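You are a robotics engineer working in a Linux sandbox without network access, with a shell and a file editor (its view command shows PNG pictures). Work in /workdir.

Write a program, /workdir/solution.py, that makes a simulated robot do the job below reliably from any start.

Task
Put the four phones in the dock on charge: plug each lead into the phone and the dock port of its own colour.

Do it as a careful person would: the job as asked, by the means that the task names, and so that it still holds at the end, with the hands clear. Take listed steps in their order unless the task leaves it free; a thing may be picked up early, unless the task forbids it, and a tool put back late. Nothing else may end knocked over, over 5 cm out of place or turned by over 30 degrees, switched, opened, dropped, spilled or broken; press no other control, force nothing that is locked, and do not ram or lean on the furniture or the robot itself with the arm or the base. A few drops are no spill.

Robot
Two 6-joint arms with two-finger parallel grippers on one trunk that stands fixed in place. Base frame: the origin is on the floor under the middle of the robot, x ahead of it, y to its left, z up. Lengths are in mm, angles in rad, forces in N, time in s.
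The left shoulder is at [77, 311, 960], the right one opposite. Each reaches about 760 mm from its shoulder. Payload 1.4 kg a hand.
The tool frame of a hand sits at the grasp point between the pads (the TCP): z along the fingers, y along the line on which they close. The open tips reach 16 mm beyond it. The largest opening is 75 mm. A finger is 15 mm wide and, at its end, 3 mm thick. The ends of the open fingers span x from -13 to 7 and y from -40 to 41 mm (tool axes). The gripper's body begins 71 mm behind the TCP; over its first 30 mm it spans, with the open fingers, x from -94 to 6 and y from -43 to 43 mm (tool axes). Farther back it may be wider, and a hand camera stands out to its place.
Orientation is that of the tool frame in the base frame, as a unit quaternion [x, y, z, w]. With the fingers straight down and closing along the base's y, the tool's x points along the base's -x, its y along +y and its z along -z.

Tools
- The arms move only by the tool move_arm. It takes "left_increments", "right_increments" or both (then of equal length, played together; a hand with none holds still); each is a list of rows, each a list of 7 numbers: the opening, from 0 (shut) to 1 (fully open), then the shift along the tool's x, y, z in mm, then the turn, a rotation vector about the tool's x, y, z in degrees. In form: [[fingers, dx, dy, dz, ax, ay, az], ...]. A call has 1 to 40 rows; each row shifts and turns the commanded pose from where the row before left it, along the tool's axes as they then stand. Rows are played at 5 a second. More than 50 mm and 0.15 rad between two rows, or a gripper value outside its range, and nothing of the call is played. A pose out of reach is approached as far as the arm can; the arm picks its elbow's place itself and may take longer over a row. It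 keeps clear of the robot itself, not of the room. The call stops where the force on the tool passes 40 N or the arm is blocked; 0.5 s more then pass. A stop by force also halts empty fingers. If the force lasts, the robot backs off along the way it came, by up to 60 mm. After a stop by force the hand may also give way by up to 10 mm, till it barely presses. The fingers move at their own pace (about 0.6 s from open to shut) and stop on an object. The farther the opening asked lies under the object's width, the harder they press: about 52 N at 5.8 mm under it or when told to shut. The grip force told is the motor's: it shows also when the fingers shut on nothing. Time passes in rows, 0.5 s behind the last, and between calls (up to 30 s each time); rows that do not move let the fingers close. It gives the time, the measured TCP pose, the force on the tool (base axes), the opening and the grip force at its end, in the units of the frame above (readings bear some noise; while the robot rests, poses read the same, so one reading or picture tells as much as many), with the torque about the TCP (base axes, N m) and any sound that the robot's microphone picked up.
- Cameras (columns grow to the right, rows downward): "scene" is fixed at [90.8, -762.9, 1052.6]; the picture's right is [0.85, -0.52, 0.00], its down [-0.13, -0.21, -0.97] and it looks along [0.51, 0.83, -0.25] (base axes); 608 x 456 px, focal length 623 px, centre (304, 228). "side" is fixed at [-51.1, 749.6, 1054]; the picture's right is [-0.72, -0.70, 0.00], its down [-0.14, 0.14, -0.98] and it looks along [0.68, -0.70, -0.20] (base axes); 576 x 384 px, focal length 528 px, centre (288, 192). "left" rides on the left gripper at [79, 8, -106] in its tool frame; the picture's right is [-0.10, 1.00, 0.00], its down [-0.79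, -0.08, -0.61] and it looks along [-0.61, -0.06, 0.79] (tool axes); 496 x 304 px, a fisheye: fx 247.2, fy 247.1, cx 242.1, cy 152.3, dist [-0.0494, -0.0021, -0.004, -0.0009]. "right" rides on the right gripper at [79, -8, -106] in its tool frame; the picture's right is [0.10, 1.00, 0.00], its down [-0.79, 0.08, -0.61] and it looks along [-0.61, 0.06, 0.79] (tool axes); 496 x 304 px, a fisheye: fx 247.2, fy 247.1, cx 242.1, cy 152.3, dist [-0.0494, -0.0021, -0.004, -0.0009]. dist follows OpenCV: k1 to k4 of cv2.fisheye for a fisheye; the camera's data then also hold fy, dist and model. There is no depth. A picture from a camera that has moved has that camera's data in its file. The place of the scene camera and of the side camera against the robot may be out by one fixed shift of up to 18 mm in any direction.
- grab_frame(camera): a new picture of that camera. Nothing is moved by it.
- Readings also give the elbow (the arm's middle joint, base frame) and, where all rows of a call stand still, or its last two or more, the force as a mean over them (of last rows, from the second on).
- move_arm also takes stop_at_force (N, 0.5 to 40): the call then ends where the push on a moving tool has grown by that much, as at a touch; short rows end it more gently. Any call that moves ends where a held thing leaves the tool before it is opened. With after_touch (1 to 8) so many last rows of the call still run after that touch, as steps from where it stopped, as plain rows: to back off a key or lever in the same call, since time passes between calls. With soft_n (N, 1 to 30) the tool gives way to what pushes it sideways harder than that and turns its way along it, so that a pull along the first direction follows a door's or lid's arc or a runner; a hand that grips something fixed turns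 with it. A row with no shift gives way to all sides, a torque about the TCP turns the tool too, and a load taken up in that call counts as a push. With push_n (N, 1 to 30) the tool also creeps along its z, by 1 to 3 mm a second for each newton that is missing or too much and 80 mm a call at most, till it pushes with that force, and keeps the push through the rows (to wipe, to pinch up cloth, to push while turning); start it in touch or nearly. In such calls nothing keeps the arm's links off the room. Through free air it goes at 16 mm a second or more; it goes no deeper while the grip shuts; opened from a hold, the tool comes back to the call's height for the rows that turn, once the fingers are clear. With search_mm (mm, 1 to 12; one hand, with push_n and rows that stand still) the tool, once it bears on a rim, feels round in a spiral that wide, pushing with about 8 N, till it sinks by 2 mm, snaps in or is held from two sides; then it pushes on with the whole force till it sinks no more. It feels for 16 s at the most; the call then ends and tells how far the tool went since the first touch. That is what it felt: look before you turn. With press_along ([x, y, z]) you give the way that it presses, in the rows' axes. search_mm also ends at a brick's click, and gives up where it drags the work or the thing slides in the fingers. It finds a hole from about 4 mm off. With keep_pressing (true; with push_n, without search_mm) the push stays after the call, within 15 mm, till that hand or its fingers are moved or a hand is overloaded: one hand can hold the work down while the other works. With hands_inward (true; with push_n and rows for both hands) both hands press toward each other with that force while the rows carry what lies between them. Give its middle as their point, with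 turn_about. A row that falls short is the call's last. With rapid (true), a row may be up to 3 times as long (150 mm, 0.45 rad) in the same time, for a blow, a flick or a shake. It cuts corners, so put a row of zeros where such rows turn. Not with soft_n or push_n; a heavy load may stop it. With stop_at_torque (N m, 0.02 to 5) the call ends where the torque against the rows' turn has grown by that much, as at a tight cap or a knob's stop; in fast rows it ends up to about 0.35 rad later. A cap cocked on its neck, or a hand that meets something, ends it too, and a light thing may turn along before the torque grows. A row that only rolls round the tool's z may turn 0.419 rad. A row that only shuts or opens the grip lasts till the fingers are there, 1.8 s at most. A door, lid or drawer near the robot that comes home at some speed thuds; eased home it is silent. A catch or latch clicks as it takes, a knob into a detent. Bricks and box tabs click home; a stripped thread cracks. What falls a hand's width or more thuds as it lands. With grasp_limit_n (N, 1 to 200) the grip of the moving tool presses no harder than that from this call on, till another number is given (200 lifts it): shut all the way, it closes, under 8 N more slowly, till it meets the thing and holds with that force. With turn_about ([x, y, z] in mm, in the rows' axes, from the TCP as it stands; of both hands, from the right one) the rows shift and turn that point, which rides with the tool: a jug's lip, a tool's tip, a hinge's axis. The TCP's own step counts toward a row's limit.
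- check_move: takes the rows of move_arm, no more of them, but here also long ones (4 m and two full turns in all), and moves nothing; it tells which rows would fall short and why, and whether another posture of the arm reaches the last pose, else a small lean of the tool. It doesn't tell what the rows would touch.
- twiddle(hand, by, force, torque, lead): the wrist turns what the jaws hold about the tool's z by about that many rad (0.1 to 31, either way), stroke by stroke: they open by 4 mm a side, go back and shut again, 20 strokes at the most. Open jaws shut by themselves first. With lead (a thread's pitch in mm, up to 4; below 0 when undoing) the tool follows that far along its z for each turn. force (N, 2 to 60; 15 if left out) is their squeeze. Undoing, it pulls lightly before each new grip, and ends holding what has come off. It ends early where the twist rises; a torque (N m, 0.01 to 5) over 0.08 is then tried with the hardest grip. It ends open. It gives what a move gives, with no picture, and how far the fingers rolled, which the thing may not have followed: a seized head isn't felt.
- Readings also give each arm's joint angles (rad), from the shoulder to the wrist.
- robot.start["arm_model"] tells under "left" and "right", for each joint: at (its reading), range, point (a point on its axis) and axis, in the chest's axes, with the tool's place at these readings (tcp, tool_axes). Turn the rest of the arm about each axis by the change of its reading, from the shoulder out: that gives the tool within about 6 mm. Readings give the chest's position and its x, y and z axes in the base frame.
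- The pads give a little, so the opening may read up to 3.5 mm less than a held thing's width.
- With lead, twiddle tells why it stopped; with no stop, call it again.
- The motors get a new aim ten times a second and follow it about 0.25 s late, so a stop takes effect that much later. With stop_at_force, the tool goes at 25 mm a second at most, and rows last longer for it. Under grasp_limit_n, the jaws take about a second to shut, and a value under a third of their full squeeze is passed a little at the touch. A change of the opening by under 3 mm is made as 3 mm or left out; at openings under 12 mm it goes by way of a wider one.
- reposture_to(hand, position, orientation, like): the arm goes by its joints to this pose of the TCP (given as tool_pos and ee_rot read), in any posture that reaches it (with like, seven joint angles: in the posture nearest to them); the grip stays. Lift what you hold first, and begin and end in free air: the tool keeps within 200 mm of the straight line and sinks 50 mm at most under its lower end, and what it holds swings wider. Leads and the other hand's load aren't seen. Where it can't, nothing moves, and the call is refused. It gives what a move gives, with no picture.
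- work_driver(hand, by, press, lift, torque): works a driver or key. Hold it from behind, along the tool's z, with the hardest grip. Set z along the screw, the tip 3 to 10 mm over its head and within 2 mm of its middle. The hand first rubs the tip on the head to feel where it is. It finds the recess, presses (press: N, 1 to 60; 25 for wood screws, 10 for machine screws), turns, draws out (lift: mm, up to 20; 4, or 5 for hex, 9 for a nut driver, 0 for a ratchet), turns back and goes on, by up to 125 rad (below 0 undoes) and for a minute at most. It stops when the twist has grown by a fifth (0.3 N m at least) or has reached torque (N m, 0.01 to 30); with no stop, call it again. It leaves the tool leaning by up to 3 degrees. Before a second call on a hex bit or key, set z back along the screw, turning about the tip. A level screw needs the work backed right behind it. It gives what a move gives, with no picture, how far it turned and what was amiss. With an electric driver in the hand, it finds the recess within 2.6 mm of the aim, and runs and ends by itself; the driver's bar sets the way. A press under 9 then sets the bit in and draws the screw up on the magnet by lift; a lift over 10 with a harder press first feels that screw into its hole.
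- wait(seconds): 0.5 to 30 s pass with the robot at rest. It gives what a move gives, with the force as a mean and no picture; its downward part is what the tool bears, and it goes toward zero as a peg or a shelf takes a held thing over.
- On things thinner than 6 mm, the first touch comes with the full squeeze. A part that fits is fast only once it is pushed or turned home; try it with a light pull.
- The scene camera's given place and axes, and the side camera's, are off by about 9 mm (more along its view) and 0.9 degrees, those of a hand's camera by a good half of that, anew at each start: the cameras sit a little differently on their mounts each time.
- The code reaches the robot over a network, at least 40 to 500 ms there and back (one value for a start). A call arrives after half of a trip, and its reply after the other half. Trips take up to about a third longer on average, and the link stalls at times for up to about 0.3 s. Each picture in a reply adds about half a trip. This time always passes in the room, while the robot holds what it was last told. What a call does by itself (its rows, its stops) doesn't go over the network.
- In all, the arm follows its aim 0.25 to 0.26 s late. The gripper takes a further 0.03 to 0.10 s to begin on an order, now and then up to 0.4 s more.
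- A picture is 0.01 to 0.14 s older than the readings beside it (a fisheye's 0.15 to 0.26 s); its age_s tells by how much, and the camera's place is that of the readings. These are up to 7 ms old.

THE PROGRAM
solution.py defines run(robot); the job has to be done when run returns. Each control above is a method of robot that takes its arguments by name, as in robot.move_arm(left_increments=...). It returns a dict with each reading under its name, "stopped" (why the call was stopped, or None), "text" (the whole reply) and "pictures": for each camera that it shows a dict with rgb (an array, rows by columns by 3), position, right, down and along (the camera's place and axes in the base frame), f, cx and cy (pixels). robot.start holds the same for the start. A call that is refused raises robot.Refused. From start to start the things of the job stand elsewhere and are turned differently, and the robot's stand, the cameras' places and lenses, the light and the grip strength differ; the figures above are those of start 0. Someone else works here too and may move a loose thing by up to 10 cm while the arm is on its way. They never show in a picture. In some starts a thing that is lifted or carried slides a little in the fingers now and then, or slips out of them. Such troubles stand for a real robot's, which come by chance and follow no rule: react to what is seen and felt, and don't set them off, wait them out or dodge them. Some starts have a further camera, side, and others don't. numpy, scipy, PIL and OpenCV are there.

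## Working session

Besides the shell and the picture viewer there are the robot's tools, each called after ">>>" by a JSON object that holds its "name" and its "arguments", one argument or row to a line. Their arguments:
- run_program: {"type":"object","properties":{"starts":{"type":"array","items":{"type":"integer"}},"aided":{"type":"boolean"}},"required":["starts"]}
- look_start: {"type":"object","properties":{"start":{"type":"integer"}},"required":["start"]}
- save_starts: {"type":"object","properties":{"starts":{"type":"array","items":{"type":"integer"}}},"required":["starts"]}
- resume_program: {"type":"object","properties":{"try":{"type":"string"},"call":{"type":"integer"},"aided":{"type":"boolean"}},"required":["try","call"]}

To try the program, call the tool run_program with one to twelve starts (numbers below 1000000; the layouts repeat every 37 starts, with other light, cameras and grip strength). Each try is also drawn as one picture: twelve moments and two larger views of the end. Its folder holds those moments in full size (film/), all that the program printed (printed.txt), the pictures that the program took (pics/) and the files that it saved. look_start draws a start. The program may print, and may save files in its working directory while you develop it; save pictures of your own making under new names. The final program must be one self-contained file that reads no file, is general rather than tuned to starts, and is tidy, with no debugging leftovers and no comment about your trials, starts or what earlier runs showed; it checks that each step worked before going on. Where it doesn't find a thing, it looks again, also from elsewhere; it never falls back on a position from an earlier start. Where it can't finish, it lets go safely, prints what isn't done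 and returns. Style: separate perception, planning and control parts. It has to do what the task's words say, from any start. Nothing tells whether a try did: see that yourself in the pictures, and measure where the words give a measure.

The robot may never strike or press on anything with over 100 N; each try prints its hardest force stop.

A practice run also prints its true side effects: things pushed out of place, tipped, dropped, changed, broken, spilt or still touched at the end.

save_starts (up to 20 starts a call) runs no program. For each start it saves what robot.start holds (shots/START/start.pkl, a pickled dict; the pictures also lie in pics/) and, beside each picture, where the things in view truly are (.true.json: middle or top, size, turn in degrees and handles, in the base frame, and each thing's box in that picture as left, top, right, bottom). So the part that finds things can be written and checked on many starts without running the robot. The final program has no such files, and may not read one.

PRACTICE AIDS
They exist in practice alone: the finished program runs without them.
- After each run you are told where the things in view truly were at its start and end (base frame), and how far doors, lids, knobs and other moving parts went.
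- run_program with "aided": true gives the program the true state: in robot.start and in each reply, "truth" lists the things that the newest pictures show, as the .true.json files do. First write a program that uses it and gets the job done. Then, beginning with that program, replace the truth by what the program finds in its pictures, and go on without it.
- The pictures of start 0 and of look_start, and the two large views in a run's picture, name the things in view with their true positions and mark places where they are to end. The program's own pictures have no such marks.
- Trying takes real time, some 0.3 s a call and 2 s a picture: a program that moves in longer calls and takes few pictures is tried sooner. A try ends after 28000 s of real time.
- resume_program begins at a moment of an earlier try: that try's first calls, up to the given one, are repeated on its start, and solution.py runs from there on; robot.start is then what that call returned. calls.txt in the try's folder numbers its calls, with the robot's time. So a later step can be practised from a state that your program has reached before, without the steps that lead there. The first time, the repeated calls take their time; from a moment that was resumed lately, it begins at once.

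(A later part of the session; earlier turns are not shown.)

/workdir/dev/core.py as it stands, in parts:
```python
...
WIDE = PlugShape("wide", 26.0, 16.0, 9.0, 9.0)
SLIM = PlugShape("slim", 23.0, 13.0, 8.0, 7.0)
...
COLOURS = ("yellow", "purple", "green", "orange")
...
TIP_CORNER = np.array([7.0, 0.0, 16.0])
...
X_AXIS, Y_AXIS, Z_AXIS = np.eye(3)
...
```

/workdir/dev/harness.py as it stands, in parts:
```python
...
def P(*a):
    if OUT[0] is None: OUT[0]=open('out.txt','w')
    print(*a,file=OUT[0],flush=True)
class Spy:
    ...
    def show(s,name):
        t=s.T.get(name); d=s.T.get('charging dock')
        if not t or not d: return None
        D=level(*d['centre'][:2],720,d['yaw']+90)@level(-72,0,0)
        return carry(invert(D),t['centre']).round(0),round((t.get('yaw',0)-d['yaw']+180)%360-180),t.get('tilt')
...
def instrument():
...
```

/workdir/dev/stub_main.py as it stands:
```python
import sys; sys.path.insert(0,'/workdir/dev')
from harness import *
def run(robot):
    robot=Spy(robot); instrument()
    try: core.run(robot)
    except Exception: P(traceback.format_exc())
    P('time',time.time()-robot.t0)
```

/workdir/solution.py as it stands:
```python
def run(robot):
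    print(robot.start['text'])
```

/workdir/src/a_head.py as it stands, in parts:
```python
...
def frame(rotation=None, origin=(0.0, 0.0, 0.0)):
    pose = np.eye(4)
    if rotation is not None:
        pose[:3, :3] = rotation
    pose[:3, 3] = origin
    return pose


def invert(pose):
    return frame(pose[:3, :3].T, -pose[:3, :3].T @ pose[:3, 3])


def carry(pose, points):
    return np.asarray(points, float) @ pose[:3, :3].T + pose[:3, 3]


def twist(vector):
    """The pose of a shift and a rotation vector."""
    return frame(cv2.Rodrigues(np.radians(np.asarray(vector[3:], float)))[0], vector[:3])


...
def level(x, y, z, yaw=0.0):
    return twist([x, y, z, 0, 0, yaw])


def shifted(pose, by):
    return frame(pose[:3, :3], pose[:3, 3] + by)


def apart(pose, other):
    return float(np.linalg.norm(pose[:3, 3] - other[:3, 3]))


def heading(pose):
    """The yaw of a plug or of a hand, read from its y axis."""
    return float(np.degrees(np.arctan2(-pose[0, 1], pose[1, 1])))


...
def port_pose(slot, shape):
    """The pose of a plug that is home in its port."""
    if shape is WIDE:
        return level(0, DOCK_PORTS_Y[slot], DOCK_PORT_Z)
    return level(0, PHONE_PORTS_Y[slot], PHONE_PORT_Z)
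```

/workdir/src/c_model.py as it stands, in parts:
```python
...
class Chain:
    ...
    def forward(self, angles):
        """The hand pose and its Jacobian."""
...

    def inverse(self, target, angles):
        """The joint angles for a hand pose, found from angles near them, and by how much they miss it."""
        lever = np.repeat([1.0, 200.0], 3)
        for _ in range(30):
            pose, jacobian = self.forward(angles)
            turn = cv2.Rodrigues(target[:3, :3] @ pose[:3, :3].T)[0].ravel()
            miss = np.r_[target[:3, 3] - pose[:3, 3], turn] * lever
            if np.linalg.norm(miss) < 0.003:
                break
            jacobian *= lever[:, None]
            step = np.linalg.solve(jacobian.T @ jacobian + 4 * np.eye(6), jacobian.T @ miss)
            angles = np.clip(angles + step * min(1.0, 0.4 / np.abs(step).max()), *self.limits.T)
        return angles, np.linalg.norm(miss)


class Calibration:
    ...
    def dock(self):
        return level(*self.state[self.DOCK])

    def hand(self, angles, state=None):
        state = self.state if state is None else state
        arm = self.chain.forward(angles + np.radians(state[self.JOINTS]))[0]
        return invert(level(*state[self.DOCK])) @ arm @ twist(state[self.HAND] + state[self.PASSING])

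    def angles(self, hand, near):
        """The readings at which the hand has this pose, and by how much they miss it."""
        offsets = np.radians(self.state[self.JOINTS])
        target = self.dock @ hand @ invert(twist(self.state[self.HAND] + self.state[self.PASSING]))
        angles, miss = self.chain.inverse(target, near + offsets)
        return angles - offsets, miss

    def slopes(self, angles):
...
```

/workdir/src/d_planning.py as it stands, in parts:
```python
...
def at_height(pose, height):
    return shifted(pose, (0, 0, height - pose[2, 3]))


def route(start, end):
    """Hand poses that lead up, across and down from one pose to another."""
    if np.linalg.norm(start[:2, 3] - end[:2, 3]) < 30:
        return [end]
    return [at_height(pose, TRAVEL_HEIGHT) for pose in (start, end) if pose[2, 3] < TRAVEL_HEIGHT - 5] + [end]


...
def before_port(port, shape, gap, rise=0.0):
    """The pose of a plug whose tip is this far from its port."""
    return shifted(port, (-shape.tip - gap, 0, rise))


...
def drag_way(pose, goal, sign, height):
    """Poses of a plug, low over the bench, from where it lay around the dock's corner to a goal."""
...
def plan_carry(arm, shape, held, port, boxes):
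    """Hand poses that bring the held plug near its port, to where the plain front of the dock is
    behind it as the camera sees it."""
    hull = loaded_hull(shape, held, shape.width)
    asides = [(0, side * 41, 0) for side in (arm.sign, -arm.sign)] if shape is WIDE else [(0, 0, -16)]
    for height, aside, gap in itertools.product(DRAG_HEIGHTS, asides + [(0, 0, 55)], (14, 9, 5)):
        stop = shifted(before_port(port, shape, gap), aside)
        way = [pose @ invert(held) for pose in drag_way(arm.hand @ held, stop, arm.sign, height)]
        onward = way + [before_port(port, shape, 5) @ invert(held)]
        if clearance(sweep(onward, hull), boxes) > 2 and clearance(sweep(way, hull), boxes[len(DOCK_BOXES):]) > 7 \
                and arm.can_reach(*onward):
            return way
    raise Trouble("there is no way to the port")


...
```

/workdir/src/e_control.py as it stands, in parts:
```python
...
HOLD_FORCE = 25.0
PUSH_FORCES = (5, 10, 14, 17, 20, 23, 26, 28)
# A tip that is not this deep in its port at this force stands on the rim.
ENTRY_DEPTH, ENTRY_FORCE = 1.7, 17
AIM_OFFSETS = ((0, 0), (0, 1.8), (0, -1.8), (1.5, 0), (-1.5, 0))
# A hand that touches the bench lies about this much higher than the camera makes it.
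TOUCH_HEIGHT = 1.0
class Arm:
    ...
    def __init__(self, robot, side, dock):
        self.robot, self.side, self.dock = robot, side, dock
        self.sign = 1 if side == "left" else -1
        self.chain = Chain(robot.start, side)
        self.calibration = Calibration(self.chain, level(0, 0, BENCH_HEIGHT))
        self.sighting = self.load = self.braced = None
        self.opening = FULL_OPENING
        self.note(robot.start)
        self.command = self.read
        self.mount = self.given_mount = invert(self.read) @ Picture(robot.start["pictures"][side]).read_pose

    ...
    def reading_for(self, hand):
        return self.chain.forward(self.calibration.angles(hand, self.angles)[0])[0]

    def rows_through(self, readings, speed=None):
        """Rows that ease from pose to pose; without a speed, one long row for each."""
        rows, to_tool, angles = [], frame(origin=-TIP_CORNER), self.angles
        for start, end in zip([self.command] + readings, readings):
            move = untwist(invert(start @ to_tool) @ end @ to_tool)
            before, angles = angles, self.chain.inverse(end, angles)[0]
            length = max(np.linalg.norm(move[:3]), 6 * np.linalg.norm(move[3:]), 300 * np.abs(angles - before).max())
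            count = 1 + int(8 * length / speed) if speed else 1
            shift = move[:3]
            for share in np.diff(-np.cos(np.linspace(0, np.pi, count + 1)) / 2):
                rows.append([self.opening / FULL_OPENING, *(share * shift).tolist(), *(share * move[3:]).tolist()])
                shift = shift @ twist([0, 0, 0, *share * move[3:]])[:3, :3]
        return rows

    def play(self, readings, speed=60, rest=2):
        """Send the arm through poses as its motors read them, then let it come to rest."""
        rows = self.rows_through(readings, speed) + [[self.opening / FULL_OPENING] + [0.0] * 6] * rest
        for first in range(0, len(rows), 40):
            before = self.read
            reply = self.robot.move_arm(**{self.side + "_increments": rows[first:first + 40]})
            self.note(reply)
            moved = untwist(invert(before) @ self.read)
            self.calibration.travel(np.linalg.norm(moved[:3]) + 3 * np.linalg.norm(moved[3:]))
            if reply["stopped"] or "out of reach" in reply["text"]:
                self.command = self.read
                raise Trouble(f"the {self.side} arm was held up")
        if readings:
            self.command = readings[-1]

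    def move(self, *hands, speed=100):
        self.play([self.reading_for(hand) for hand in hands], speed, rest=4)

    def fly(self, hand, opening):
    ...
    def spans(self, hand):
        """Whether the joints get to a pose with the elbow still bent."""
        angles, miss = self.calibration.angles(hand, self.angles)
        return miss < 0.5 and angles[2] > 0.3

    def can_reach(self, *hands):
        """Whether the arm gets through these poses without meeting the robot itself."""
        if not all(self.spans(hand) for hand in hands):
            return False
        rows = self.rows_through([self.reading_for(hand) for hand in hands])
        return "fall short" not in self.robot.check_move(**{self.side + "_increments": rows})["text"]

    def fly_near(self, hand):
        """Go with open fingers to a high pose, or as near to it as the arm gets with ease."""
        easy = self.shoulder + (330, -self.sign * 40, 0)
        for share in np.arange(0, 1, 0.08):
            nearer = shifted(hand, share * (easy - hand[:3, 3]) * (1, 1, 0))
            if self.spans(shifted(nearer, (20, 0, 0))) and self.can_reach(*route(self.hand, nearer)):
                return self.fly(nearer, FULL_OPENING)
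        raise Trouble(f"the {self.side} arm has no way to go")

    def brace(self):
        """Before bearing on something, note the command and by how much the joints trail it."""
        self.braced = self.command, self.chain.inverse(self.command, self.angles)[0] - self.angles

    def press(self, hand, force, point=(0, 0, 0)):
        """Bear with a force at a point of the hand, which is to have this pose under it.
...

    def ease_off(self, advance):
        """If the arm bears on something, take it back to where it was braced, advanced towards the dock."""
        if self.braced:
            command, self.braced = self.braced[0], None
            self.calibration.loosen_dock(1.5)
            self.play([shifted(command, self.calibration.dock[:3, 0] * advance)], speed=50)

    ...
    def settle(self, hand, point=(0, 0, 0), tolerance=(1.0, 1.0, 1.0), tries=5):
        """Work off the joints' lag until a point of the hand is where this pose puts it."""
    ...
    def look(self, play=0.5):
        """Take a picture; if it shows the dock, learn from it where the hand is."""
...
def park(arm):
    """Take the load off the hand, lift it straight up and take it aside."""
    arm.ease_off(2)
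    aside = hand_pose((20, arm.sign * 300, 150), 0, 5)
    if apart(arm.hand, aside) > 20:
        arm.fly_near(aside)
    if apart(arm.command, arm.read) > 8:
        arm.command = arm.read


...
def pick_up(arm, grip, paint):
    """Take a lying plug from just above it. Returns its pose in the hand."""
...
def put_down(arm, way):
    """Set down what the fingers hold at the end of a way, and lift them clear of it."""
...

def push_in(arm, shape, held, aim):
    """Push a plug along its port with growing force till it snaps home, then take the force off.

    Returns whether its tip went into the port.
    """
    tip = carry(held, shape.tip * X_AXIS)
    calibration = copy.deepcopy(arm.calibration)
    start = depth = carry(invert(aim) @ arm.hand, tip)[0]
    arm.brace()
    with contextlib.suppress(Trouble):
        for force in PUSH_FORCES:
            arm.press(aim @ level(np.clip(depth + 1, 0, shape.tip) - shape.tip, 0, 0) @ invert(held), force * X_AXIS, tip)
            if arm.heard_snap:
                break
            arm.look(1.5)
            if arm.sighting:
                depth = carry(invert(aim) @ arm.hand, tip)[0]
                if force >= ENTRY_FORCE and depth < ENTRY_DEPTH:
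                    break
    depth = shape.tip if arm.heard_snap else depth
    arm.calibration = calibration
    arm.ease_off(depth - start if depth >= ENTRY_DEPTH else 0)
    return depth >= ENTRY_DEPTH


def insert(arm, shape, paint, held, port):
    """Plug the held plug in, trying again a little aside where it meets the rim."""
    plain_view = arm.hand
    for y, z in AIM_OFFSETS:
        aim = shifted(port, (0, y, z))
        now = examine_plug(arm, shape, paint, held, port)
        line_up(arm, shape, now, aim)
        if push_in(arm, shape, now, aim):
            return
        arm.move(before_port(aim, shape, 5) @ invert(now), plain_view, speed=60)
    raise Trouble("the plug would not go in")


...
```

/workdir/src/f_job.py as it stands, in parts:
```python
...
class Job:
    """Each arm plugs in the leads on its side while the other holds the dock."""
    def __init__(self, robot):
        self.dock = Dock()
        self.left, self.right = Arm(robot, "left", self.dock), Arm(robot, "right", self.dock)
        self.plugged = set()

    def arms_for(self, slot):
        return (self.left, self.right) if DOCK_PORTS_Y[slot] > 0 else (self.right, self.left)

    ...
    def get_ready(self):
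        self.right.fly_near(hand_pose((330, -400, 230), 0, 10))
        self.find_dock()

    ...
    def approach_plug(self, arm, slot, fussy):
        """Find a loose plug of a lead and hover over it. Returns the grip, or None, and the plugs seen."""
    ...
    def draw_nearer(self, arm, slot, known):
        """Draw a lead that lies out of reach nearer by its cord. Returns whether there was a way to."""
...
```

>>> {"name": "resume_program", "arguments": {
  "try": "020_start5",
  "call": 223
}}

```text
start 5: the program ran to its end; ended at 317 s after 0 calls; force stops 0; side effects: ch yellow lead a is still touched; ch purple is still touched; picture: runs/021_start5/film.png
truly, at the start (base frame, mm): yellow lead middle [327.0, 364.0, 722.0]; wide yellow plug middle [392.0, 424.0, 724.0], turned -61.0 degrees; slim yellow plug middle [413.0, 387.0, 724.0], turned -61.0 degrees; purple lead middle [479.0, 288.0, 722.0]; wide purple plug middle [565.0, 308.0, 724.0], turned -91.0 degrees; slim purple plug middle [564.0, 266.0, 724.0], turned -91.0 degrees; green lead middle [543.0, -187.0, 723.0]; wide green plug middle [622.0, -152.0, 724.0], turned -77.0 degrees; slim green plug middle [632.0, -193.0, 724.0], turned -77.0 degrees; orange lead middle [464.0, -200.0, 722.0]; wide orange plug middle [550.0, -178.0, 724.0], turned -90.0 degrees; slim orange plug middle [550.0, -220.0, 724.0], turned -89.0 degrees; yellow phone middle [490.0, 177.0, 771.0], turned -91.0 degrees; purple phone middle [487.0, 95.0, 771.0], turned -91.0 degrees; charging dock middle [490.0, 54.0, 748.0], turned -91.0 degrees; green phone middle [485.0, 13.0, 771.0], turned -91.0 degrees
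truly, at the end (base frame, mm): yellow lead middle [329.0, 225.0, 731.0]; wide yellow plug middle [412.0, 221.0, 745.0], turned -91.0 degrees; slim yellow plug middle [356.0, 308.0, 724.0], turned -15.0 degrees; purple lead middle [396.0, 141.0, 727.0]; wide purple plug middle [409.0, 140.0, 742.0], turned -92.0 degrees; slim purple plug middle [423.0, 253.0, 724.0], turned -8.0 degrees; green lead middle [543.0, -187.0, 723.0]; wide green plug middle [622.0, -152.0, 724.0], turned -77.0 degrees; slim green plug middle [632.0, -193.0, 724.0], turned -77.0 degrees; orange lead middle [464.0, -200.0, 722.0]; wide orange plug middle [550.0, -178.0, 724.0], turned -90.0 degrees; slim orange plug middle [550.0, -220.0, 724.0], turned -89.0 degrees; green phone middle [487.0, 13.0, 771.0], turned -92.0 degrees; purple phone middle [490.0, 96.0, 771.0], turned -92.0 degrees; charging dock middle [492.0, 54.0, 748.0], turned -92.0 degrees; yellow phone middle [492.0, 177.0, 771.0], turned -92.0 degrees
truly, parts that move: curing lamp key slides from 0 (shut) to 2 (open) mm: -0 at the start, -0 to -0 on the way, -0 at the end
clock: 317.0
left_tool_pos: [403.7, 228.4, 744.9]
left_ee_rot: [0.049, 0.981, 0.026, 0.187]
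left_force: [-0.3, -1.2, -0.1]
left_ft_torque: [0.08, 0.07, -0.03]
left_gripper_width: 14.7
left_grasp_force: 58.8
left_joint angles: [0.248, 0.539, 0.0, 2.199, 0.042, 1.695, 0.127]
left_elbow: [210.9, 262.0, 1187.0]
right_tool_pos: [488.7, 55.0, 791.2]
right_ee_rot: [-0.331, 0.925, 0.07, 0.175]
right_force: [4.3, 2.5, 10.2]
right_ft_torque: [0.02, 0.0, 0.0]
right_gripper_width: 0.0
right_grasp_force: 43.3
right_joint angles: [0.688, 1.136, 0.0, 0.836, 0.791, 1.559, 0.002]
right_elbow: [261.1, -135.0, 1071.0]
left joints allow a turn about the tool's z of: [2.269, -1.92]
chest position: [-0.1, -0.0, 960.0]
chest axes: [[1.0, -0.0001, 0.0002], [0.0001, 1.0, 0.0], [-0.0002, 0.0, 1.0]]
heard: snap
stops so far: 1
stopped in row 17 (left hand): the arm was blocked; the commanded pose is now the measured one
```

```bash
cd /workdir; cp dev/stub_main.py solution.py; cd dev; python - <<'EOF'
from dbg import *
T=pickle.load(open('truths.pkl','rb')); D=pickle.load(open('docks.pkl','rb'))
print(type(T),type(D)); k=list(T)[0]; print(k,list(T[k])[:20]); print(D[k] if k in D else None)
EOF
```

```text
<class 'dict'> <class 'dict'>
0 ['yellow lead', 'wide yellow plug', 'slim yellow plug', 'purple lead', 'wide purple plug', 'slim purple plug', 'green lead', 'wide green plug', 'slim green plug', 'orange lead', 'wide orange plug', 'slim orange plug', 'orange phone', 'green phone', 'charging dock', 'purple phone']
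[[  1.     0.07   0.   496.18]
 [ -0.07   1.     0.     5.02]
 [  0.     0.     1.   720.  ]
 [  0.     0.     0.     1.  ]]
```

```bash
cd /workdir/dev; cat > lay.py <<'EOF'
from dbg import *
T=pickle.load(open('truths.pkl','rb')); D=pickle.load(open('docks.pkl','rb'))
for k in sorted(T):
    d=D[k]; s=f'{k:2d} dock {d[0,3]:3.0f} {d[1,3]:4.0f} {heading(d):3.0f} '
    for c in COLOURS:
        ps=[T[k].get(f'{n} {c} plug') for n in('wide','slim')]
        if None in ps: s+='|      ?          '; continue
        m=carry(invert(d),np.mean([p['centre'] for p in ps],axis=0)); s+=f'|{c[0]} {m[0]:4.0f} {m[1]:4.0f} {ps[0]["yaw"]+90-heading(d):4.0f} '
    print(s)
EOF
python lay.py
```

```text
 0 dock 496    5  -4 |y  110  397   36 |p   11  242   -2 |g  280 -209   14 |o  126 -348   26 
 1 dock 473   70   3 |y   46  367  -22 |p  145  244  -19 |g   87 -253  -27 |o   15 -376  -40 
 2 dock 444  -37   6 |y   71  307  -15 |p  174  260  -31 |g   12 -271   -9 |o  107 -308  -43 
 3 dock 372  125  -3 |y   39  331   15 |p  111  237    7 |g  140 -237    8 |o    2 -333   32 
 4 dock 388   28  -9 |y   18  303   39 |p  115  271   12 |g  132 -241   12 |o   83 -333   20 
 5 dock 418   55  -1 |y  -22  350   30 |p  142  234    0 |g  213 -224   14 |o  136 -252    1 
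 6 dock 371   69   1 |y   57  332  -19 |p   21  241  -21 |g   36 -254   -3 |o  142 -243   15 
 7 dock 463  126   3 |y  136  301  -21 |p   56  234  -23 |g  286 -239   -4 |o   50 -358   24 
 8 dock 414   28  -5 |y   28  361   18 |p  109  269  -13 |g  227 -220   25 |o  148 -299  -24 
 9 dock 470   42   3 |y   99  358   13 |p   13  245  -19 |g   64 -233   -7 |o  -41 -308    7 
10 dock 428   -6   2 |y  107  374  -16 |p  112  274   -6 |g   74 -233    0 |o  103 -319   -1 
11 dock 419   -5   8 |y   70  353  -19 |p   65  274  -17 |g   -6 -245   22 |o   58 -357  -16 
12 dock 422   54   1 |y   90  383   -2 |p   56  233   -7 |g   97 -251   -4 |o   57 -373   15 
13 dock 420   96  -3 |y   83  384   39 |p   63  264    3 |g   21 -238    1 |o  219 -189   17 
14 dock 353  146  -1 |y   69  397   32 |p  142  308    5 |g  197 -195    5 |o   80 -309   27 
15 dock 344   48  -0 |y  108  378   24 |p   78  268   10 |g  220 -207   -9 |o   88 -336  -29 
16 dock 434  111   3 |y  154  363  -37 |p  117  246   16 |g   72 -251  -13 |o  230 -239   33 
17 dock 407  -46   4 |y  125  355  -11 |p  172  259  -33 |g  107 -260   -2 |o   78 -361    8 
18 dock 433  110   4 |y   85  348   -4 |p   88  252  -17 |g  100 -239    3 |o  -25 -333  -25 
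19 dock 467   11  -6 |y  106  346    8 |p    8  260    6 |g  144 -239   19 |o   54 -352  -20 
20 dock 499    6   1 |y   52  319   35 |p  154  293  -12 |g    3 -237    3 |o  256 -224    9 
21 dock 434   -2  -7 |y  -83  384  -24 |p   54  320   14 |g  217 -123   10 |o   85 -300   -2 
22 dock 484  -32  -4 |y   68  369    9 |p  132  255   28 |g   81 -240  -11 |o  153 -361   20 
23 dock 505  -35  -0 |y   12  322  -30 |p  100  261   -1 |g  206 -220   14 |o   68 -345  -20 
24 dock 407  175  -4 |y   18  303   12 |p  118  253   10 |g  246 -218   -2 |o   77 -352  -31 
25 dock 531  182   4 |y   63  330  -20 |p   86  239  -12 |g   15 -277   -6 |o  -62 -356  -30 
26 dock 450  113  -5 |y   13  361   35 |p   26  253   -6 |g  173 -232   14 |o   80 -328   -8 
27 dock 394   19  -0 |y  -30  302  -10 |p  118  266    8 |g   12 -264  -15 |o   72 -359    2 
28 dock 380  107   1 |y   31  318   -9 |p  122  271  -10 |g   71 -257    8 |o   91 -359    7 
29 dock 347   56  -3 |y  100  335   -1 |p  158  245    7 |g  103 -243    5 |o   65 -359   13 
30 dock 408   64   3 |y  132  345  -23 |p   93  254   -7 |g   56 -241    1 |o    0 -351   -4 
31 dock 486  117   2 |y  132  359   24 |p  119  272  -11 |g   62 -252   -7 |o   87 -351  -19 
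32 dock 455   75   2 |y  140  310  -28 |p  144  228   -2 |g   64 -281   -1 |o  112 -359   -6 
33 dock 504    5   2 |y  143  334  -14 |p   79  247    3 |g  206 -237    2 |o   39 -339  -24 
34 dock 523    6 -12 |y   22  382   30 |p  -23  256   11 |g  155 -228    6 |o  135 -359  -15 
35 dock 388  110  -3 |y   71  358   28 |p   68  252    4 |g  123 -233   10 |o   71 -323  -10 
36 dock 400   74   1 |y   80  319   28 |p  167  234    6 |g  215 -248  -10 |o  150 -250   -6 
```

```bash
cd /workdir; cat > dev/ed.py <<'EOF'
def sub(path, old, new, count=1):
    path='/workdir/'+path
    s=open(path).read()
    assert old in s, (path, old)
    open(path,'w').write(s.replace(old,new,count))
def between(path, a, b, new):
    path='/workdir/'+path
    s=open(path).read(); i=s.index(a); j=s.index(b,i) if b else len(s)
    open(path,'w').write(s[:i]+new+s[j:])
EOF
cd dev; python - <<'EOF'
from ed import *
p='src/c_model.py'
sub(p,'''    def inverse(self, target, angles):
        """The joint angles for a hand pose, found from angles near them, and by how much they miss it."""
''','''    def inverse(self, target, angles, offsets=0.0):
        """The joint angles for a hand pose, found from angles near them, and by how much they miss it."""
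''')
sub(p,'pose, jacobian = self.forward(angles)\n            turn','pose, jacobian = self.forward(angles + offsets)\n            turn')
sub(p,'''        offsets = np.radians(self.state[self.JOINTS])
        target = self.dock @ hand @ invert(twist(self.state[self.HAND] + self.state[self.PASSING]))
        angles, miss = self.chain.inverse(target, near + offsets)
        return angles - offsets, miss
''','''        target = self.dock @ hand @ invert(twist(self.state[self.HAND] + self.state[self.PASSING]))
        return self.chain.inverse(target, near, np.radians(self.state[self.JOINTS]))
''')
p='src/e_control.py'
sub(p,'''PUSH_FORCES = (5, 10, 14, 17, 20, 23, 26, 28)
# A tip that is not this deep in its port at this force stands on the rim.
ENTRY_DEPTH, ENTRY_FORCE = 1.7, 17
AIM_OFFSETS = ((0, 0), (0, 1.8), (0, -1.8), (1.5, 0), (-1.5, 0))
''','''PUSH_FORCES = (4, 10, 14, 17, 20, 22, 24)
# A tip that has not gone on into its port at this force stands on the rim.
ENTRY_FORCE = 17
AIM_OFFSETS = ((0, -0.3), (0, -1.0), (0, 1.5), (0, -2.4), (1.5, -0.3), (-1.5, -0.3))
''')
sub(p,'self.sighting = self.load = self.braced = None','self.partner = self.sighting = self.load = self.braced = None')
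sub(p,'''        rows, to_tool, angles = [], frame(origin=-TIP_CORNER), self.angles
''','''        rows, to_tool, angles = [], frame(origin=-TIP_CORNER), self.chain.inverse(self.command, self.angles)[0]
''')
sub(p,'''            if reply["stopped"] or "out of reach" in reply["text"]:
                self.command = self.read
                raise''','''            if reply["stopped"]:
                self.partner.note(reply)
                self.partner.command = self.partner.read
            if reply["stopped"] or "out of reach" in reply["text"]:
                self.command = self.read
                raise''')
sub(p,'''        self.play([self.reading_for(hand) for hand in hands], speed, rest=4)
''','''        """Go through poses in free air; part of the lag that is left is allowed for from then on."""
        self.play([self.reading_for(hand) for hand in hands], speed, rest=4)
        self.command = shifted(self.command, (self.read[:3, 3] - self.command[:3, 3]) / 2)
''')
sub(p,'''        """Whether the joints get to a pose with the elbow still bent."""
        angles, miss = self.calibration.angles(hand, self.angles)
        return miss < 0.5 and angles[2] > 0.3
''','''        """Whether the joints get to a pose with the elbow still bent and none at its end."""
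        angles, miss = self.calibration.angles(hand, self.angles)
        return miss < 0.5 and angles[2] > 0.3 and np.abs(angles[:, None] - self.chain.limits).min() > 0.06
''')
sub(p,'''        easy = self.shoulder + (330, -self.sign * 40, 0)
        for share in np.arange(0, 1, 0.08):
            nearer = shifted(hand, share * (easy - hand[:3, 3]) * (1, 1, 0))
            if self.spans(shifted(nearer, (20, 0, 0))) and self.can_reach(*route(self.hand, nearer)):
''','''        easy = at_height(level(*self.shoulder + (330, -self.sign * 40, 0)), hand[2, 3])[:3, 3] - hand[:3, 3]
        for share, lean in sorted(itertools.product(np.arange(0, 1, 0.08), range(0, 31, 3)), key=lambda way: way[0] + way[1] / 40):
            nearer = shifted(hand, share * easy) @ twist([0, 0, 0, 0, -lean, 0])
            if self.spans(shifted(nearer, (20, 0, 0))) and self.can_reach(*route(self.hand, nearer)):
''')
sub(p,'easy = at_height(level(*self.shoulder + (330, -self.sign * 40, 0)), hand[2, 3])[:3, 3] - hand[:3, 3]','easy = (self.shoulder + (330, -self.sign * 40, 0) - hand[:3, 3]) * (1, 1, 0)')
sub(p,'''    def ease_off(self, advance):
        """If the arm bears on something, take it back to where it was braced, advanced towards the dock."""
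''','''    def ease_off(self, shift):
        """If the arm bears on something, take it back to where it was braced, and on by a shift."""
''')
sub(p,'self.calibration.dock[:3, 0] * advance)','self.calibration.dock[:3, :3] @ shift)')
sub(p,'arm.ease_off(2)','arm.ease_off(2 * X_AXIS)')
sub(p,'''    if apart(arm.command, arm.read) > 8:
        arm.command = arm.read
''','')
between(p,'def push_in','def insert','''def push_in(arm, shape, held, aim):
    """Push a plug along its port with growing force till it snaps home, then take the force off.

    Returns whether its tip went into the port.
    """
    tip = carry(held, shape.tip * X_AXIS)
    calibration = copy.deepcopy(arm.calibration)
    depths = [carry(invert(aim) @ arm.hand, tip)[0]]
    entered = depths[0] > 1
    arm.brace()
    with contextlib.suppress(Trouble):
        for force in PUSH_FORCES:
            ahead = np.clip(depths[-1] + 1, 0, shape.tip)
            arm.press(aim @ level(ahead - shape.tip, 0, 0) @ invert(held), force * X_AXIS, tip)
            if arm.heard_snap:
                break
            arm.look(1.5)
            if arm.sighting:
                depths.append(carry(invert(aim) @ arm.hand, tip)[0])
                entered |= depths[-1] > min(max(depths[1], 0) + 1.2, 4)
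                if force >= ENTRY_FORCE and not entered:
                    break
    if arm.heard_snap:
        entered, depths[1:] = True, [shape.tip]
    arm.calibration = calibration
    # The joints' friction leaves the fingers a little high when the load comes off.
    arm.ease_off((depths[-1] - depths[0] if entered else -1, 0, -2))
    return entered


''')
sub(p,'''        arm.move(before_port(aim, shape, 5) @ invert(now), plain_view, speed=60)
''','''        arm.move(before_port(aim, shape, 5) @ invert(now), plain_view, speed=60)
        arm.settle(plain_view, tolerance=(3, 5, 3), tries=2)
''')
sub('src/f_job.py','''        self.plugged = set()
''','''        self.left.partner, self.right.partner = self.right, self.left
        self.plugged = set()
''')
sub('src/d_planning.py','[(0, 0, -16)]','[(0, 0, -18)]')
EOF
bash build.sh; cat > exp1.py <<'EOF'
import sys; sys.path.insert(0,'/workdir/dev')
from harness import *
def run(robot,lead,back):
    robot=Spy(robot); KEEP[0]=True; instrument()
    job=Job(robot); job.get_ready()
    for slot in (1,2):
      try:
        arm,helper=job.arms_for(slot); park(helper)
        first=lead
        job.loose=lambda s:[first,WIDE if first is SLIM else SLIM]
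        for _ in range(2):
            grip,known=job.approach_plug(arm,slot,False)
            if grip: break
            job.draw_nearer(arm,slot,known)
        shape=grip.plug.shape; other=WIDE if shape is SLIM else SLIM
        name=f'{other.name} {COLOURS[job.dock.paints[slot]]} plug'
        t0=robot.show(name)
        held=pick_up(arm,grip,job.dock.paints[slot])
        for x in np.arange(back,-20,6):
            way=[p@invert(held) for p in drag_way(arm.hand@held,level(x,arm.sign*123,22),arm.sign,22)]
            if arm.can_reach(*way,level(x,arm.sign*10,22)@invert(held)): break
        out=[]
        def note():
            robot.T.pop(name,None); arm.look()
            if name not in robot.T: robot.grab_frame(camera='scene')
            t=robot.show(name); out.append(t and (int(t[0][0]),int(t[0][1]),t[1],t[2]))
        arm.move(*way); note()
        for y in (82,41,10):
            arm.move(level(x,arm.sign*y,22)@invert(held)); note()
        arm.move(before_port(port_pose(slot,shape),shape,3)@invert(held)); note()
        P('EXP',slot,'lead',shape.name,'x',x,'from',t0[0][:2],out)
        put_down(arm,[at_height(shifted(arm.hand,-10*X_AXIS),0)]); park(arm)
      except Exception: P(traceback.format_exc()); park(arm)
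EOF
cat > ../solution.py <<'EOF'
import sys; sys.path.insert(0,'/workdir/dev')
import exp1
def run(robot): exp1.run(robot,exp1.WIDE,-23)
EOF
```

```text
(no output)
```

>>> {"name": "run_program", "arguments": {
  "starts": [1,3,5,17,29,32],
  "aided": true
}}

```text
start 1: the program ran to its end; ended at 184 s after 131 calls; force stops 0; side effects: none; picture: runs/022_start1/film.png
truly, at the start (base frame, mm): yellow lead middle [418.0, 466.0, 722.0]; wide yellow plug middle [506.0, 459.0, 724.0], turned -109.0 degrees; slim yellow plug middle [493.0, 419.0, 724.0], turned -109.0 degrees; purple lead middle [523.0, 345.0, 722.0]; wide purple plug middle [611.0, 342.0, 724.0], turned -106.0 degrees; slim purple plug middle [600.0, 301.0, 724.0], turned -106.0 degrees; green lead middle [495.0, -143.0, 722.0]; wide green plug middle [581.0, -158.0, 724.0], turned -114.0 degrees; slim green plug middle [565.0, -197.0, 724.0], turned -114.0 degrees; orange lead middle [439.0, -253.0, 722.0]; wide orange plug middle [520.0, -287.0, 724.0], turned -127.0 degrees; slim orange plug middle [495.0, -321.0, 724.0], turned -127.0 degrees; yellow phone middle [536.0, 197.0, 771.0], turned -87.0 degrees; purple phone middle [540.0, 115.0, 771.0], turned -87.0 degrees; green phone middle [543.0, 33.0, 771.0], turned -87.0 degrees; charging dock middle [545.0, 74.0, 749.0], turned -87.0 degrees
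truly, at the end (base frame, mm): yellow lead middle [418.0, 466.0, 722.0]; wide yellow plug middle [506.0, 459.0, 724.0], turned -109.0 degrees; slim yellow plug middle [493.0, 419.0, 724.0], turned -109.0 degrees; purple lead middle [368.0, 112.0, 723.0]; wide purple plug middle [437.0, 149.0, 726.0], turned -86.0 degrees; slim purple plug middle [422.0, 170.0, 724.0], turned -23.0 degrees; green lead middle [436.0, -19.0, 723.0]; wide green plug middle [431.0, -8.0, 728.0], turned -92.0 degrees; slim green plug middle [473.0, -127.0, 724.0], turned -158.0 degrees; orange lead middle [439.0, -253.0, 722.0]; wide orange plug middle [520.0, -287.0, 724.0], turned -127.0 degrees; slim orange plug middle [495.0, -321.0, 724.0], turned -127.0 degrees; yellow phone middle [534.0, 199.0, 771.0], turned -89.0 degrees; orange phone middle [538.0, -47.0, 771.0], turned -89.0 degrees; ultraviolet curing lamp middle [695.0, 380.0, 752.0], turned -90.0 degrees; microfibre cloth middle [696.0, -277.0, 723.0], its own corners [[765.0, -344.0, 723.0], [761.0, -214.0, 725.0], [631.0, -213.0, 723.0], [635.0, -342.0, 723.0]], 100% lying open
truly, parts that move: curing lamp key slides from 0 (shut) to 2 (open) mm: -0 at the start, -0 to -0 on the way, -0 at the end

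start 3: the program ran to its end; ended at 169 s after 124 calls; force stops 0; side effects: none; picture: runs/022_start3/film.png
truly, at the start (base frame, mm): yellow lead middle [345.0, 436.0, 722.0]; wide yellow plug middle [424.0, 474.0, 724.0], turned -78.0 degrees; slim yellow plug middle [433.0, 433.0, 724.0], turned -78.0 degrees; purple lead middle [410.0, 351.0, 722.0]; wide purple plug middle [494.0, 377.0, 724.0], turned -86.0 degrees; slim purple plug middle [497.0, 336.0, 724.0], turned -86.0 degrees; green lead middle [414.0, -127.0, 722.0]; wide green plug middle [497.0, -98.0, 724.0], turned -85.0 degrees; slim green plug middle [502.0, -140.0, 724.0], turned -85.0 degrees; orange lead middle [282.0, -249.0, 722.0]; wide orange plug middle [346.0, -189.0, 724.0], turned -61.0 degrees; slim orange plug middle [367.0, -226.0, 724.0], turned -61.0 degrees; yellow phone middle [447.0, 245.0, 771.0], turned -93.0 degrees; orange phone middle [435.0, -1.0, 771.0], turned -93.0 degrees; purple phone middle [443.0, 163.0, 771.0], turned -93.0 degrees; green phone middle [439.0, 81.0, 771.0], turned -93.0 degrees
truly, at the end (base frame, mm): yellow lead middle [345.0, 436.0, 722.0]; wide yellow plug middle [424.0, 474.0, 724.0], turned -78.0 degrees; slim yellow plug middle [433.0, 433.0, 724.0], turned -78.0 degrees; purple lead middle [265.0, 185.0, 722.0]; wide purple plug middle [342.0, 209.0, 725.0], turned -92.0 degrees; slim purple plug middle [324.0, 236.0, 724.0], turned -30.0 degrees; green lead middle [270.0, 108.0, 724.0]; wide green plug middle [311.0, 31.0, 724.0], turned -161.0 degrees; slim green plug middle [338.0, 86.0, 725.0], turned -92.0 degrees; orange lead middle [282.0, -249.0, 722.0]; wide orange plug middle [346.0,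 -189.0, 724.0], turned -61.0 degrees; slim orange plug middle [367.0, -226.0, 724.0], turned -61.0 degrees; curing lamp key middle [595.0, 390.0, 784.0], slid to -0.0 (shut 0.0, open 2.0); yellow phone middle [447.0, 245.0, 771.0], turned -93.0 degrees; ultraviolet curing lamp middle [595.0, 430.0, 752.0], turned -90.0 degrees; orange phone middle [435.0, -1.0, 771.0], turned -93.0 degrees
truly, parts that move: curing lamp key slides from 0 (shut) to 2 (open) mm: -0 at the start, -0 to -0 on the way, -0 at the end

start 5: the program ran to its end; ended at 194 s after 123 calls; force stops 0; side effects: none; picture: runs/022_start5/film.png
truly, at the start (base frame, mm): yellow lead middle [327.0, 364.0, 722.0]; wide yellow plug middle [392.0, 424.0, 724.0], turned -61.0 degrees; slim yellow plug middle [413.0, 387.0, 724.0], turned -61.0 degrees; purple lead middle [479.0, 288.0, 722.0]; wide purple plug middle [565.0, 308.0, 724.0], turned -91.0 degrees; slim purple plug middle [564.0, 266.0, 724.0], turned -91.0 degrees; green lead middle [543.0, -187.0, 723.0]; wide green plug middle [622.0, -152.0, 724.0], turned -77.0 degrees; slim green plug middle [632.0, -193.0, 724.0], turned -77.0 degrees; orange lead middle [464.0, -200.0, 722.0]; wide orange plug middle [550.0, -178.0, 724.0], turned -90.0 degrees; slim orange plug middle [550.0, -220.0, 724.0], turned -89.0 degrees; yellow phone middle [490.0, 177.0, 771.0], turned -91.0 degrees; purple phone middle [487.0, 95.0, 771.0], turned -91.0 degrees; charging dock middle [490.0, 54.0, 748.0], turned -91.0 degrees; green phone middle [485.0, 13.0, 771.0], turned -91.0 degrees
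truly, at the end (base frame, mm): yellow lead middle [327.0, 364.0, 722.0]; wide yellow plug middle [392.0, 424.0, 724.0], turned -61.0 degrees; slim yellow plug middle [413.0, 387.0, 724.0], turned -61.0 degrees; purple lead middle [388.0, 146.0, 722.0]; wide purple plug middle [384.0, 139.0, 726.0], turned -95.0 degrees; slim purple plug middle [427.0, 260.0, 724.0], turned -17.0 degrees; green lead middle [329.0, -111.0, 723.0]; wide green plug middle [379.0, -27.0, 725.0], turned -86.0 degrees; slim green plug middle [419.0, -201.0, 725.0], turned -132.0 degrees; orange lead middle [454.0, -208.0, 722.0]; wide orange plug middle [533.0, -178.0, 724.0], turned -85.0 degrees; slim orange plug middle [545.0, -222.0, 724.0], turned -84.0 degrees; yellow phone middle [490.0, 177.0, 771.0], turned -91.0 degrees; orange phone middle [483.0, -69.0, 771.0], turned -91.0 degrees; curing lamp key middle [645.0, 340.0, 784.0], slid to -0.0 (shut 0.0, open 2.0); ultraviolet curing lamp middle [645.0, 380.0, 752.0], turned -90.0 degrees
truly, parts that move: curing lamp key slides from 0 (shut) to 2 (open) mm: -0 at the start, -0 to -0 on the way, -0 at the end; new phone battery pull tab turns from -9 (shut) to 180 (open) degrees: -9 at the start, -9 to -9 on the way, -9 at the end

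start 17: the program ran to its end; ended at 167 s after 130 calls; force stops 0; side effects: none; picture: runs/022_start17/film.png
truly, at the start (base frame, mm): yellow lead middle [421.0, 327.0, 722.0]; wide yellow plug middle [509.0, 338.0, 724.0], turned -97.0 degrees; slim yellow plug middle [504.0, 296.0, 724.0], turned -97.0 degrees; purple lead middle [483.0, 261.0, 722.0]; wide purple plug middle [571.0, 243.0, 724.0], turned -119.0 degrees; slim purple plug middle [551.0, 206.0, 724.0], turned -119.0 degrees; green lead middle [446.0, -300.0, 722.0]; wide green plug middle [531.0, -277.0, 724.0], turned -88.0 degrees; slim green plug middle [532.0, -319.0, 724.0], turned -88.0 degrees; orange lead middle [427.0, -418.0, 722.0]; wide orange plug middle [506.0, -380.0, 724.0], turned -78.0 degrees; slim orange plug middle [515.0, -421.0, 724.0], turned -78.0 degrees; orange phone middle [485.0, -164.0, 771.0], turned -86.0 degrees; green phone middle [480.0, -82.0, 771.0], turned -86.0 degrees; yellow phone middle [469.0, 82.0, 771.0], turned -86.0 degrees; purple phone middle [475.0, 0.0, 771.0], turned -86.0 degrees
truly, at the end (base frame, mm): yellow lead middle [421.0, 327.0, 722.0]; wide yellow plug middle [509.0, 338.0, 724.0], turned -97.0 degrees; slim yellow plug middle [504.0, 296.0, 724.0], turned -97.0 degrees; purple lead middle [370.0, 44.0, 722.0]; wide purple plug middle [365.0, 35.0, 725.0], turned -93.0 degrees; slim purple plug middle [402.0, 159.0, 724.0], turned -19.0 degrees; green lead middle [291.0, -170.0, 721.0]; wide green plug middle [377.0, -129.0, 724.0], turned -87.0 degrees; slim green plug middle [368.0, -240.0, 724.0], turned -127.0 degrees; orange lead middle [427.0, -418.0, 722.0]; wide orange plug middle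 [506.0, -380.0, 724.0], turned -78.0 degrees; slim orange plug middle [515.0, -421.0, 724.0], turned -78.0 degrees; orange phone middle [485.0, -164.0, 771.0], turned -86.0 degrees; yellow phone middle [469.0, 82.0, 771.0], turned -86.0 degrees; microfibre cloth middle [646.0, -377.0, 723.0], its own corners [[715.0, -444.0, 723.0], [711.0, -314.0, 725.0], [581.0, -313.0, 723.0], [585.0, -442.0, 723.0]], 100% lying open; curing lamp key middle [645.0, 240.0, 784.0], slid to -0.0 (shut 0.0, open 2.0)
truly, parts that move: curing lamp key slides from 0 (shut) to 2 (open) mm: -0 at the start, -0 to -0 on the way, -0 at the end

start 29: the program crashed; ended at 102 s after 210 calls; force stops 0; side effects: ch purple lead a is still touched; picture: runs/022_start29/film.png
truly, at the start (base frame, mm): yellow lead middle [379.0, 390.0, 722.0]; wide yellow plug middle [466.0, 406.0, 724.0], turned -94.0 degrees; slim yellow plug middle [463.0, 364.0, 724.0], turned -94.0 degrees; purple lead middle [432.0, 286.0, 722.0]; wide purple plug middle [516.0, 313.0, 724.0], turned -86.0 degrees; slim purple plug middle [519.0, 271.0, 724.0], turned -86.0 degrees; green lead middle [351.0, -195.0, 722.0]; wide green plug middle [436.0, -171.0, 724.0], turned -88.0 degrees; slim green plug middle [438.0, -213.0, 724.0], turned -88.0 degrees; orange lead middle [309.0, -321.0, 722.0]; wide orange plug middle [389.0, -286.0, 724.0], turned -80.0 degrees; slim orange plug middle [397.0, -327.0, 724.0], turned -80.0 degrees; orange phone middle [410.0, -70.0, 771.0], turned -93.0 degrees; green phone middle [414.0, 11.0, 771.0], turned -93.0 degrees; purple phone middle [418.0, 93.0, 771.0], turned -93.0 degrees; charging dock middle [419.0, 52.0, 748.0], turned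 -93.0 degrees
truly, at the end (base frame, mm): yellow lead middle [379.0, 390.0, 722.0]; wide yellow plug middle [466.0, 406.0, 724.0], turned -94.0 degrees; slim yellow plug middle [463.0, 364.0, 724.0], turned -94.0 degrees; purple lead middle [310.0, 199.0, 726.0]; wide purple plug middle [321.0, 223.0, 742.0], turned -94.0 degrees; slim purple plug middle [388.0, 281.0, 724.0], turned -42.0 degrees; green lead middle [351.0, -195.0, 722.0]; wide green plug middle [436.0, -171.0, 724.0], turned -88.0 degrees; slim green plug middle [438.0, -213.0, 724.0], turned -88.0 degrees; orange lead middle [309.0, -321.0, 722.0]; wide orange plug middle [389.0, -286.0, 724.0], turned -80.0 degrees; slim orange plug middle [397.0, -327.0, 724.0], turned -80.0 degrees; yellow phone middle [422.0, 175.0, 771.0], turned -93.0 degrees; purple phone middle [418.0, 93.0, 771.0], turned -93.0 degrees; charging dock middle [419.0, 52.0, 748.0], turned -93.0 degrees; orange phone middle [410.0, -70.0, 771.0], turned -93.0 degrees
truly, parts that move: curing lamp key slides from 0 (shut) to 2 (open) mm: -0 at the start, -0 to -0 on the way, -0 at the end
Traceback (most recent call last):
  File "/workdir/dev/exp1.py", line 27, in run
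    arm.move(*way); note()
    ~~~~~~~~^^^^^^
  File "/workdir/dev/core.py", line 972, in move
    self.play([self.reading_for(hand) for hand in hands], speed, rest=4)
    ~~~~~~~~~^^^^^^^^^^^^^^^^^^^^^^^^^^^^^^^^^^^^^^^^^^^^^^^^^^^^^^^^^^^
  File "/workdir/dev/core.py", line 966, in play
    raise Trouble(f"the {self.side} arm was held up")
core.Trouble: the left arm was held up

During handling of the above exception, another exception occurred:

Traceback (most recent call last):
  File "solution.py", line 3, in run
    def run(robot): exp1.run(robot,exp1.WIDE,-23)
                    ~~~~~~~~^^^^^^^^^^^^^^^^^^^^^
  File "/workdir/dev/exp1.py", line 33, in run
    except Exception: P(traceback.format_exc()); park(arm)
                                                 ~~~~^^^^^
  File "/workdir/dev/core.py", line 1089, in park
    arm.fly_near(aside)
    ~~~~~~~~~~~~^^^^^^^
  File "/workdir/dev/core.py", line 1001, in fly_near
    raise Trouble(f"the {self.side} arm has no way to go")
core.Trouble: the left arm has no way to go

start 32: the program ran to its end; ended at 176 s after 123 calls; force stops 0; side effects: none; picture: runs/022_start32/film.png
truly, at the start (base frame, mm): yellow lead middle [511.0, 428.0, 722.0]; wide yellow plug middle [596.0, 408.0, 724.0], turned -117.0 degrees; slim yellow plug middle [578.0, 370.0, 724.0], turned -117.0 degrees; purple lead middle [507.0, 308.0, 722.0]; wide purple plug middle [593.0, 328.0, 724.0], turned -91.0 degrees; slim purple plug middle [593.0, 286.0, 724.0], turned -91.0 degrees; green lead middle [440.0, -205.0, 722.0]; wide green plug middle [526.0, -183.0, 724.0], turned -89.0 degrees; slim green plug middle [526.0, -225.0, 724.0], turned -89.0 degrees; orange lead middle [491.0, -275.0,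 722.0]; wide orange plug middle [578.0, -260.0, 724.0], turned -94.0 degrees; slim orange plug middle [575.0, -302.0, 724.0], turned -94.0 degrees; ultraviolet curing lamp plug middle [690.0, 608.0, 805.0], turned 0.0 degrees; ultraviolet curing lamp cord middle [686.0, 534.0, 732.0]
truly, at the end (base frame, mm): yellow lead middle [511.0, 428.0, 722.0]; wide yellow plug middle [596.0, 408.0, 724.0], turned -117.0 degrees; slim yellow plug middle [578.0, 370.0, 724.0], turned -117.0 degrees; purple lead middle [408.0, 148.0, 722.0]; wide purple plug middle [405.0, 141.0, 726.0], turned -85.0 degrees; slim purple plug middle [432.0, 267.0, 724.0], turned -10.0 degrees; green lead middle [338.0, -65.0, 720.0]; wide green plug middle [421.0, -22.0, 725.0], turned -85.0 degrees; slim green plug middle [418.0, -130.0, 724.0], turned -123.0 degrees; orange lead middle [491.0, -277.0, 722.0]; wide orange plug middle [578.0, -260.0, 724.0], turned -94.0 degrees; slim orange plug middle [575.0, -302.0, 724.0], turned -94.0 degrees; yellow phone middle [505.0, 192.0, 771.0], turned -84.0 degrees; orange phone middle [529.0, -53.0, 771.0], turned -84.0 degrees; microfibre cloth middle [696.0, -277.0, 723.0], its own corners [[765.0, -344.0, 723.0], [761.0, -214.0, 725.0], [631.0, -213.0, 723.0], [635.0, -342.0, 723.0]], 100% lying open; curing lamp key middle [695.0, 340.0, 784.0], slid to -0.0 (shut 0.0, open 2.0)
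truly, parts that move: curing lamp key slides from 0 (shut) to 2 (open) mm: -0 at the start, -0 to -0 on the way, -0 at the end
```

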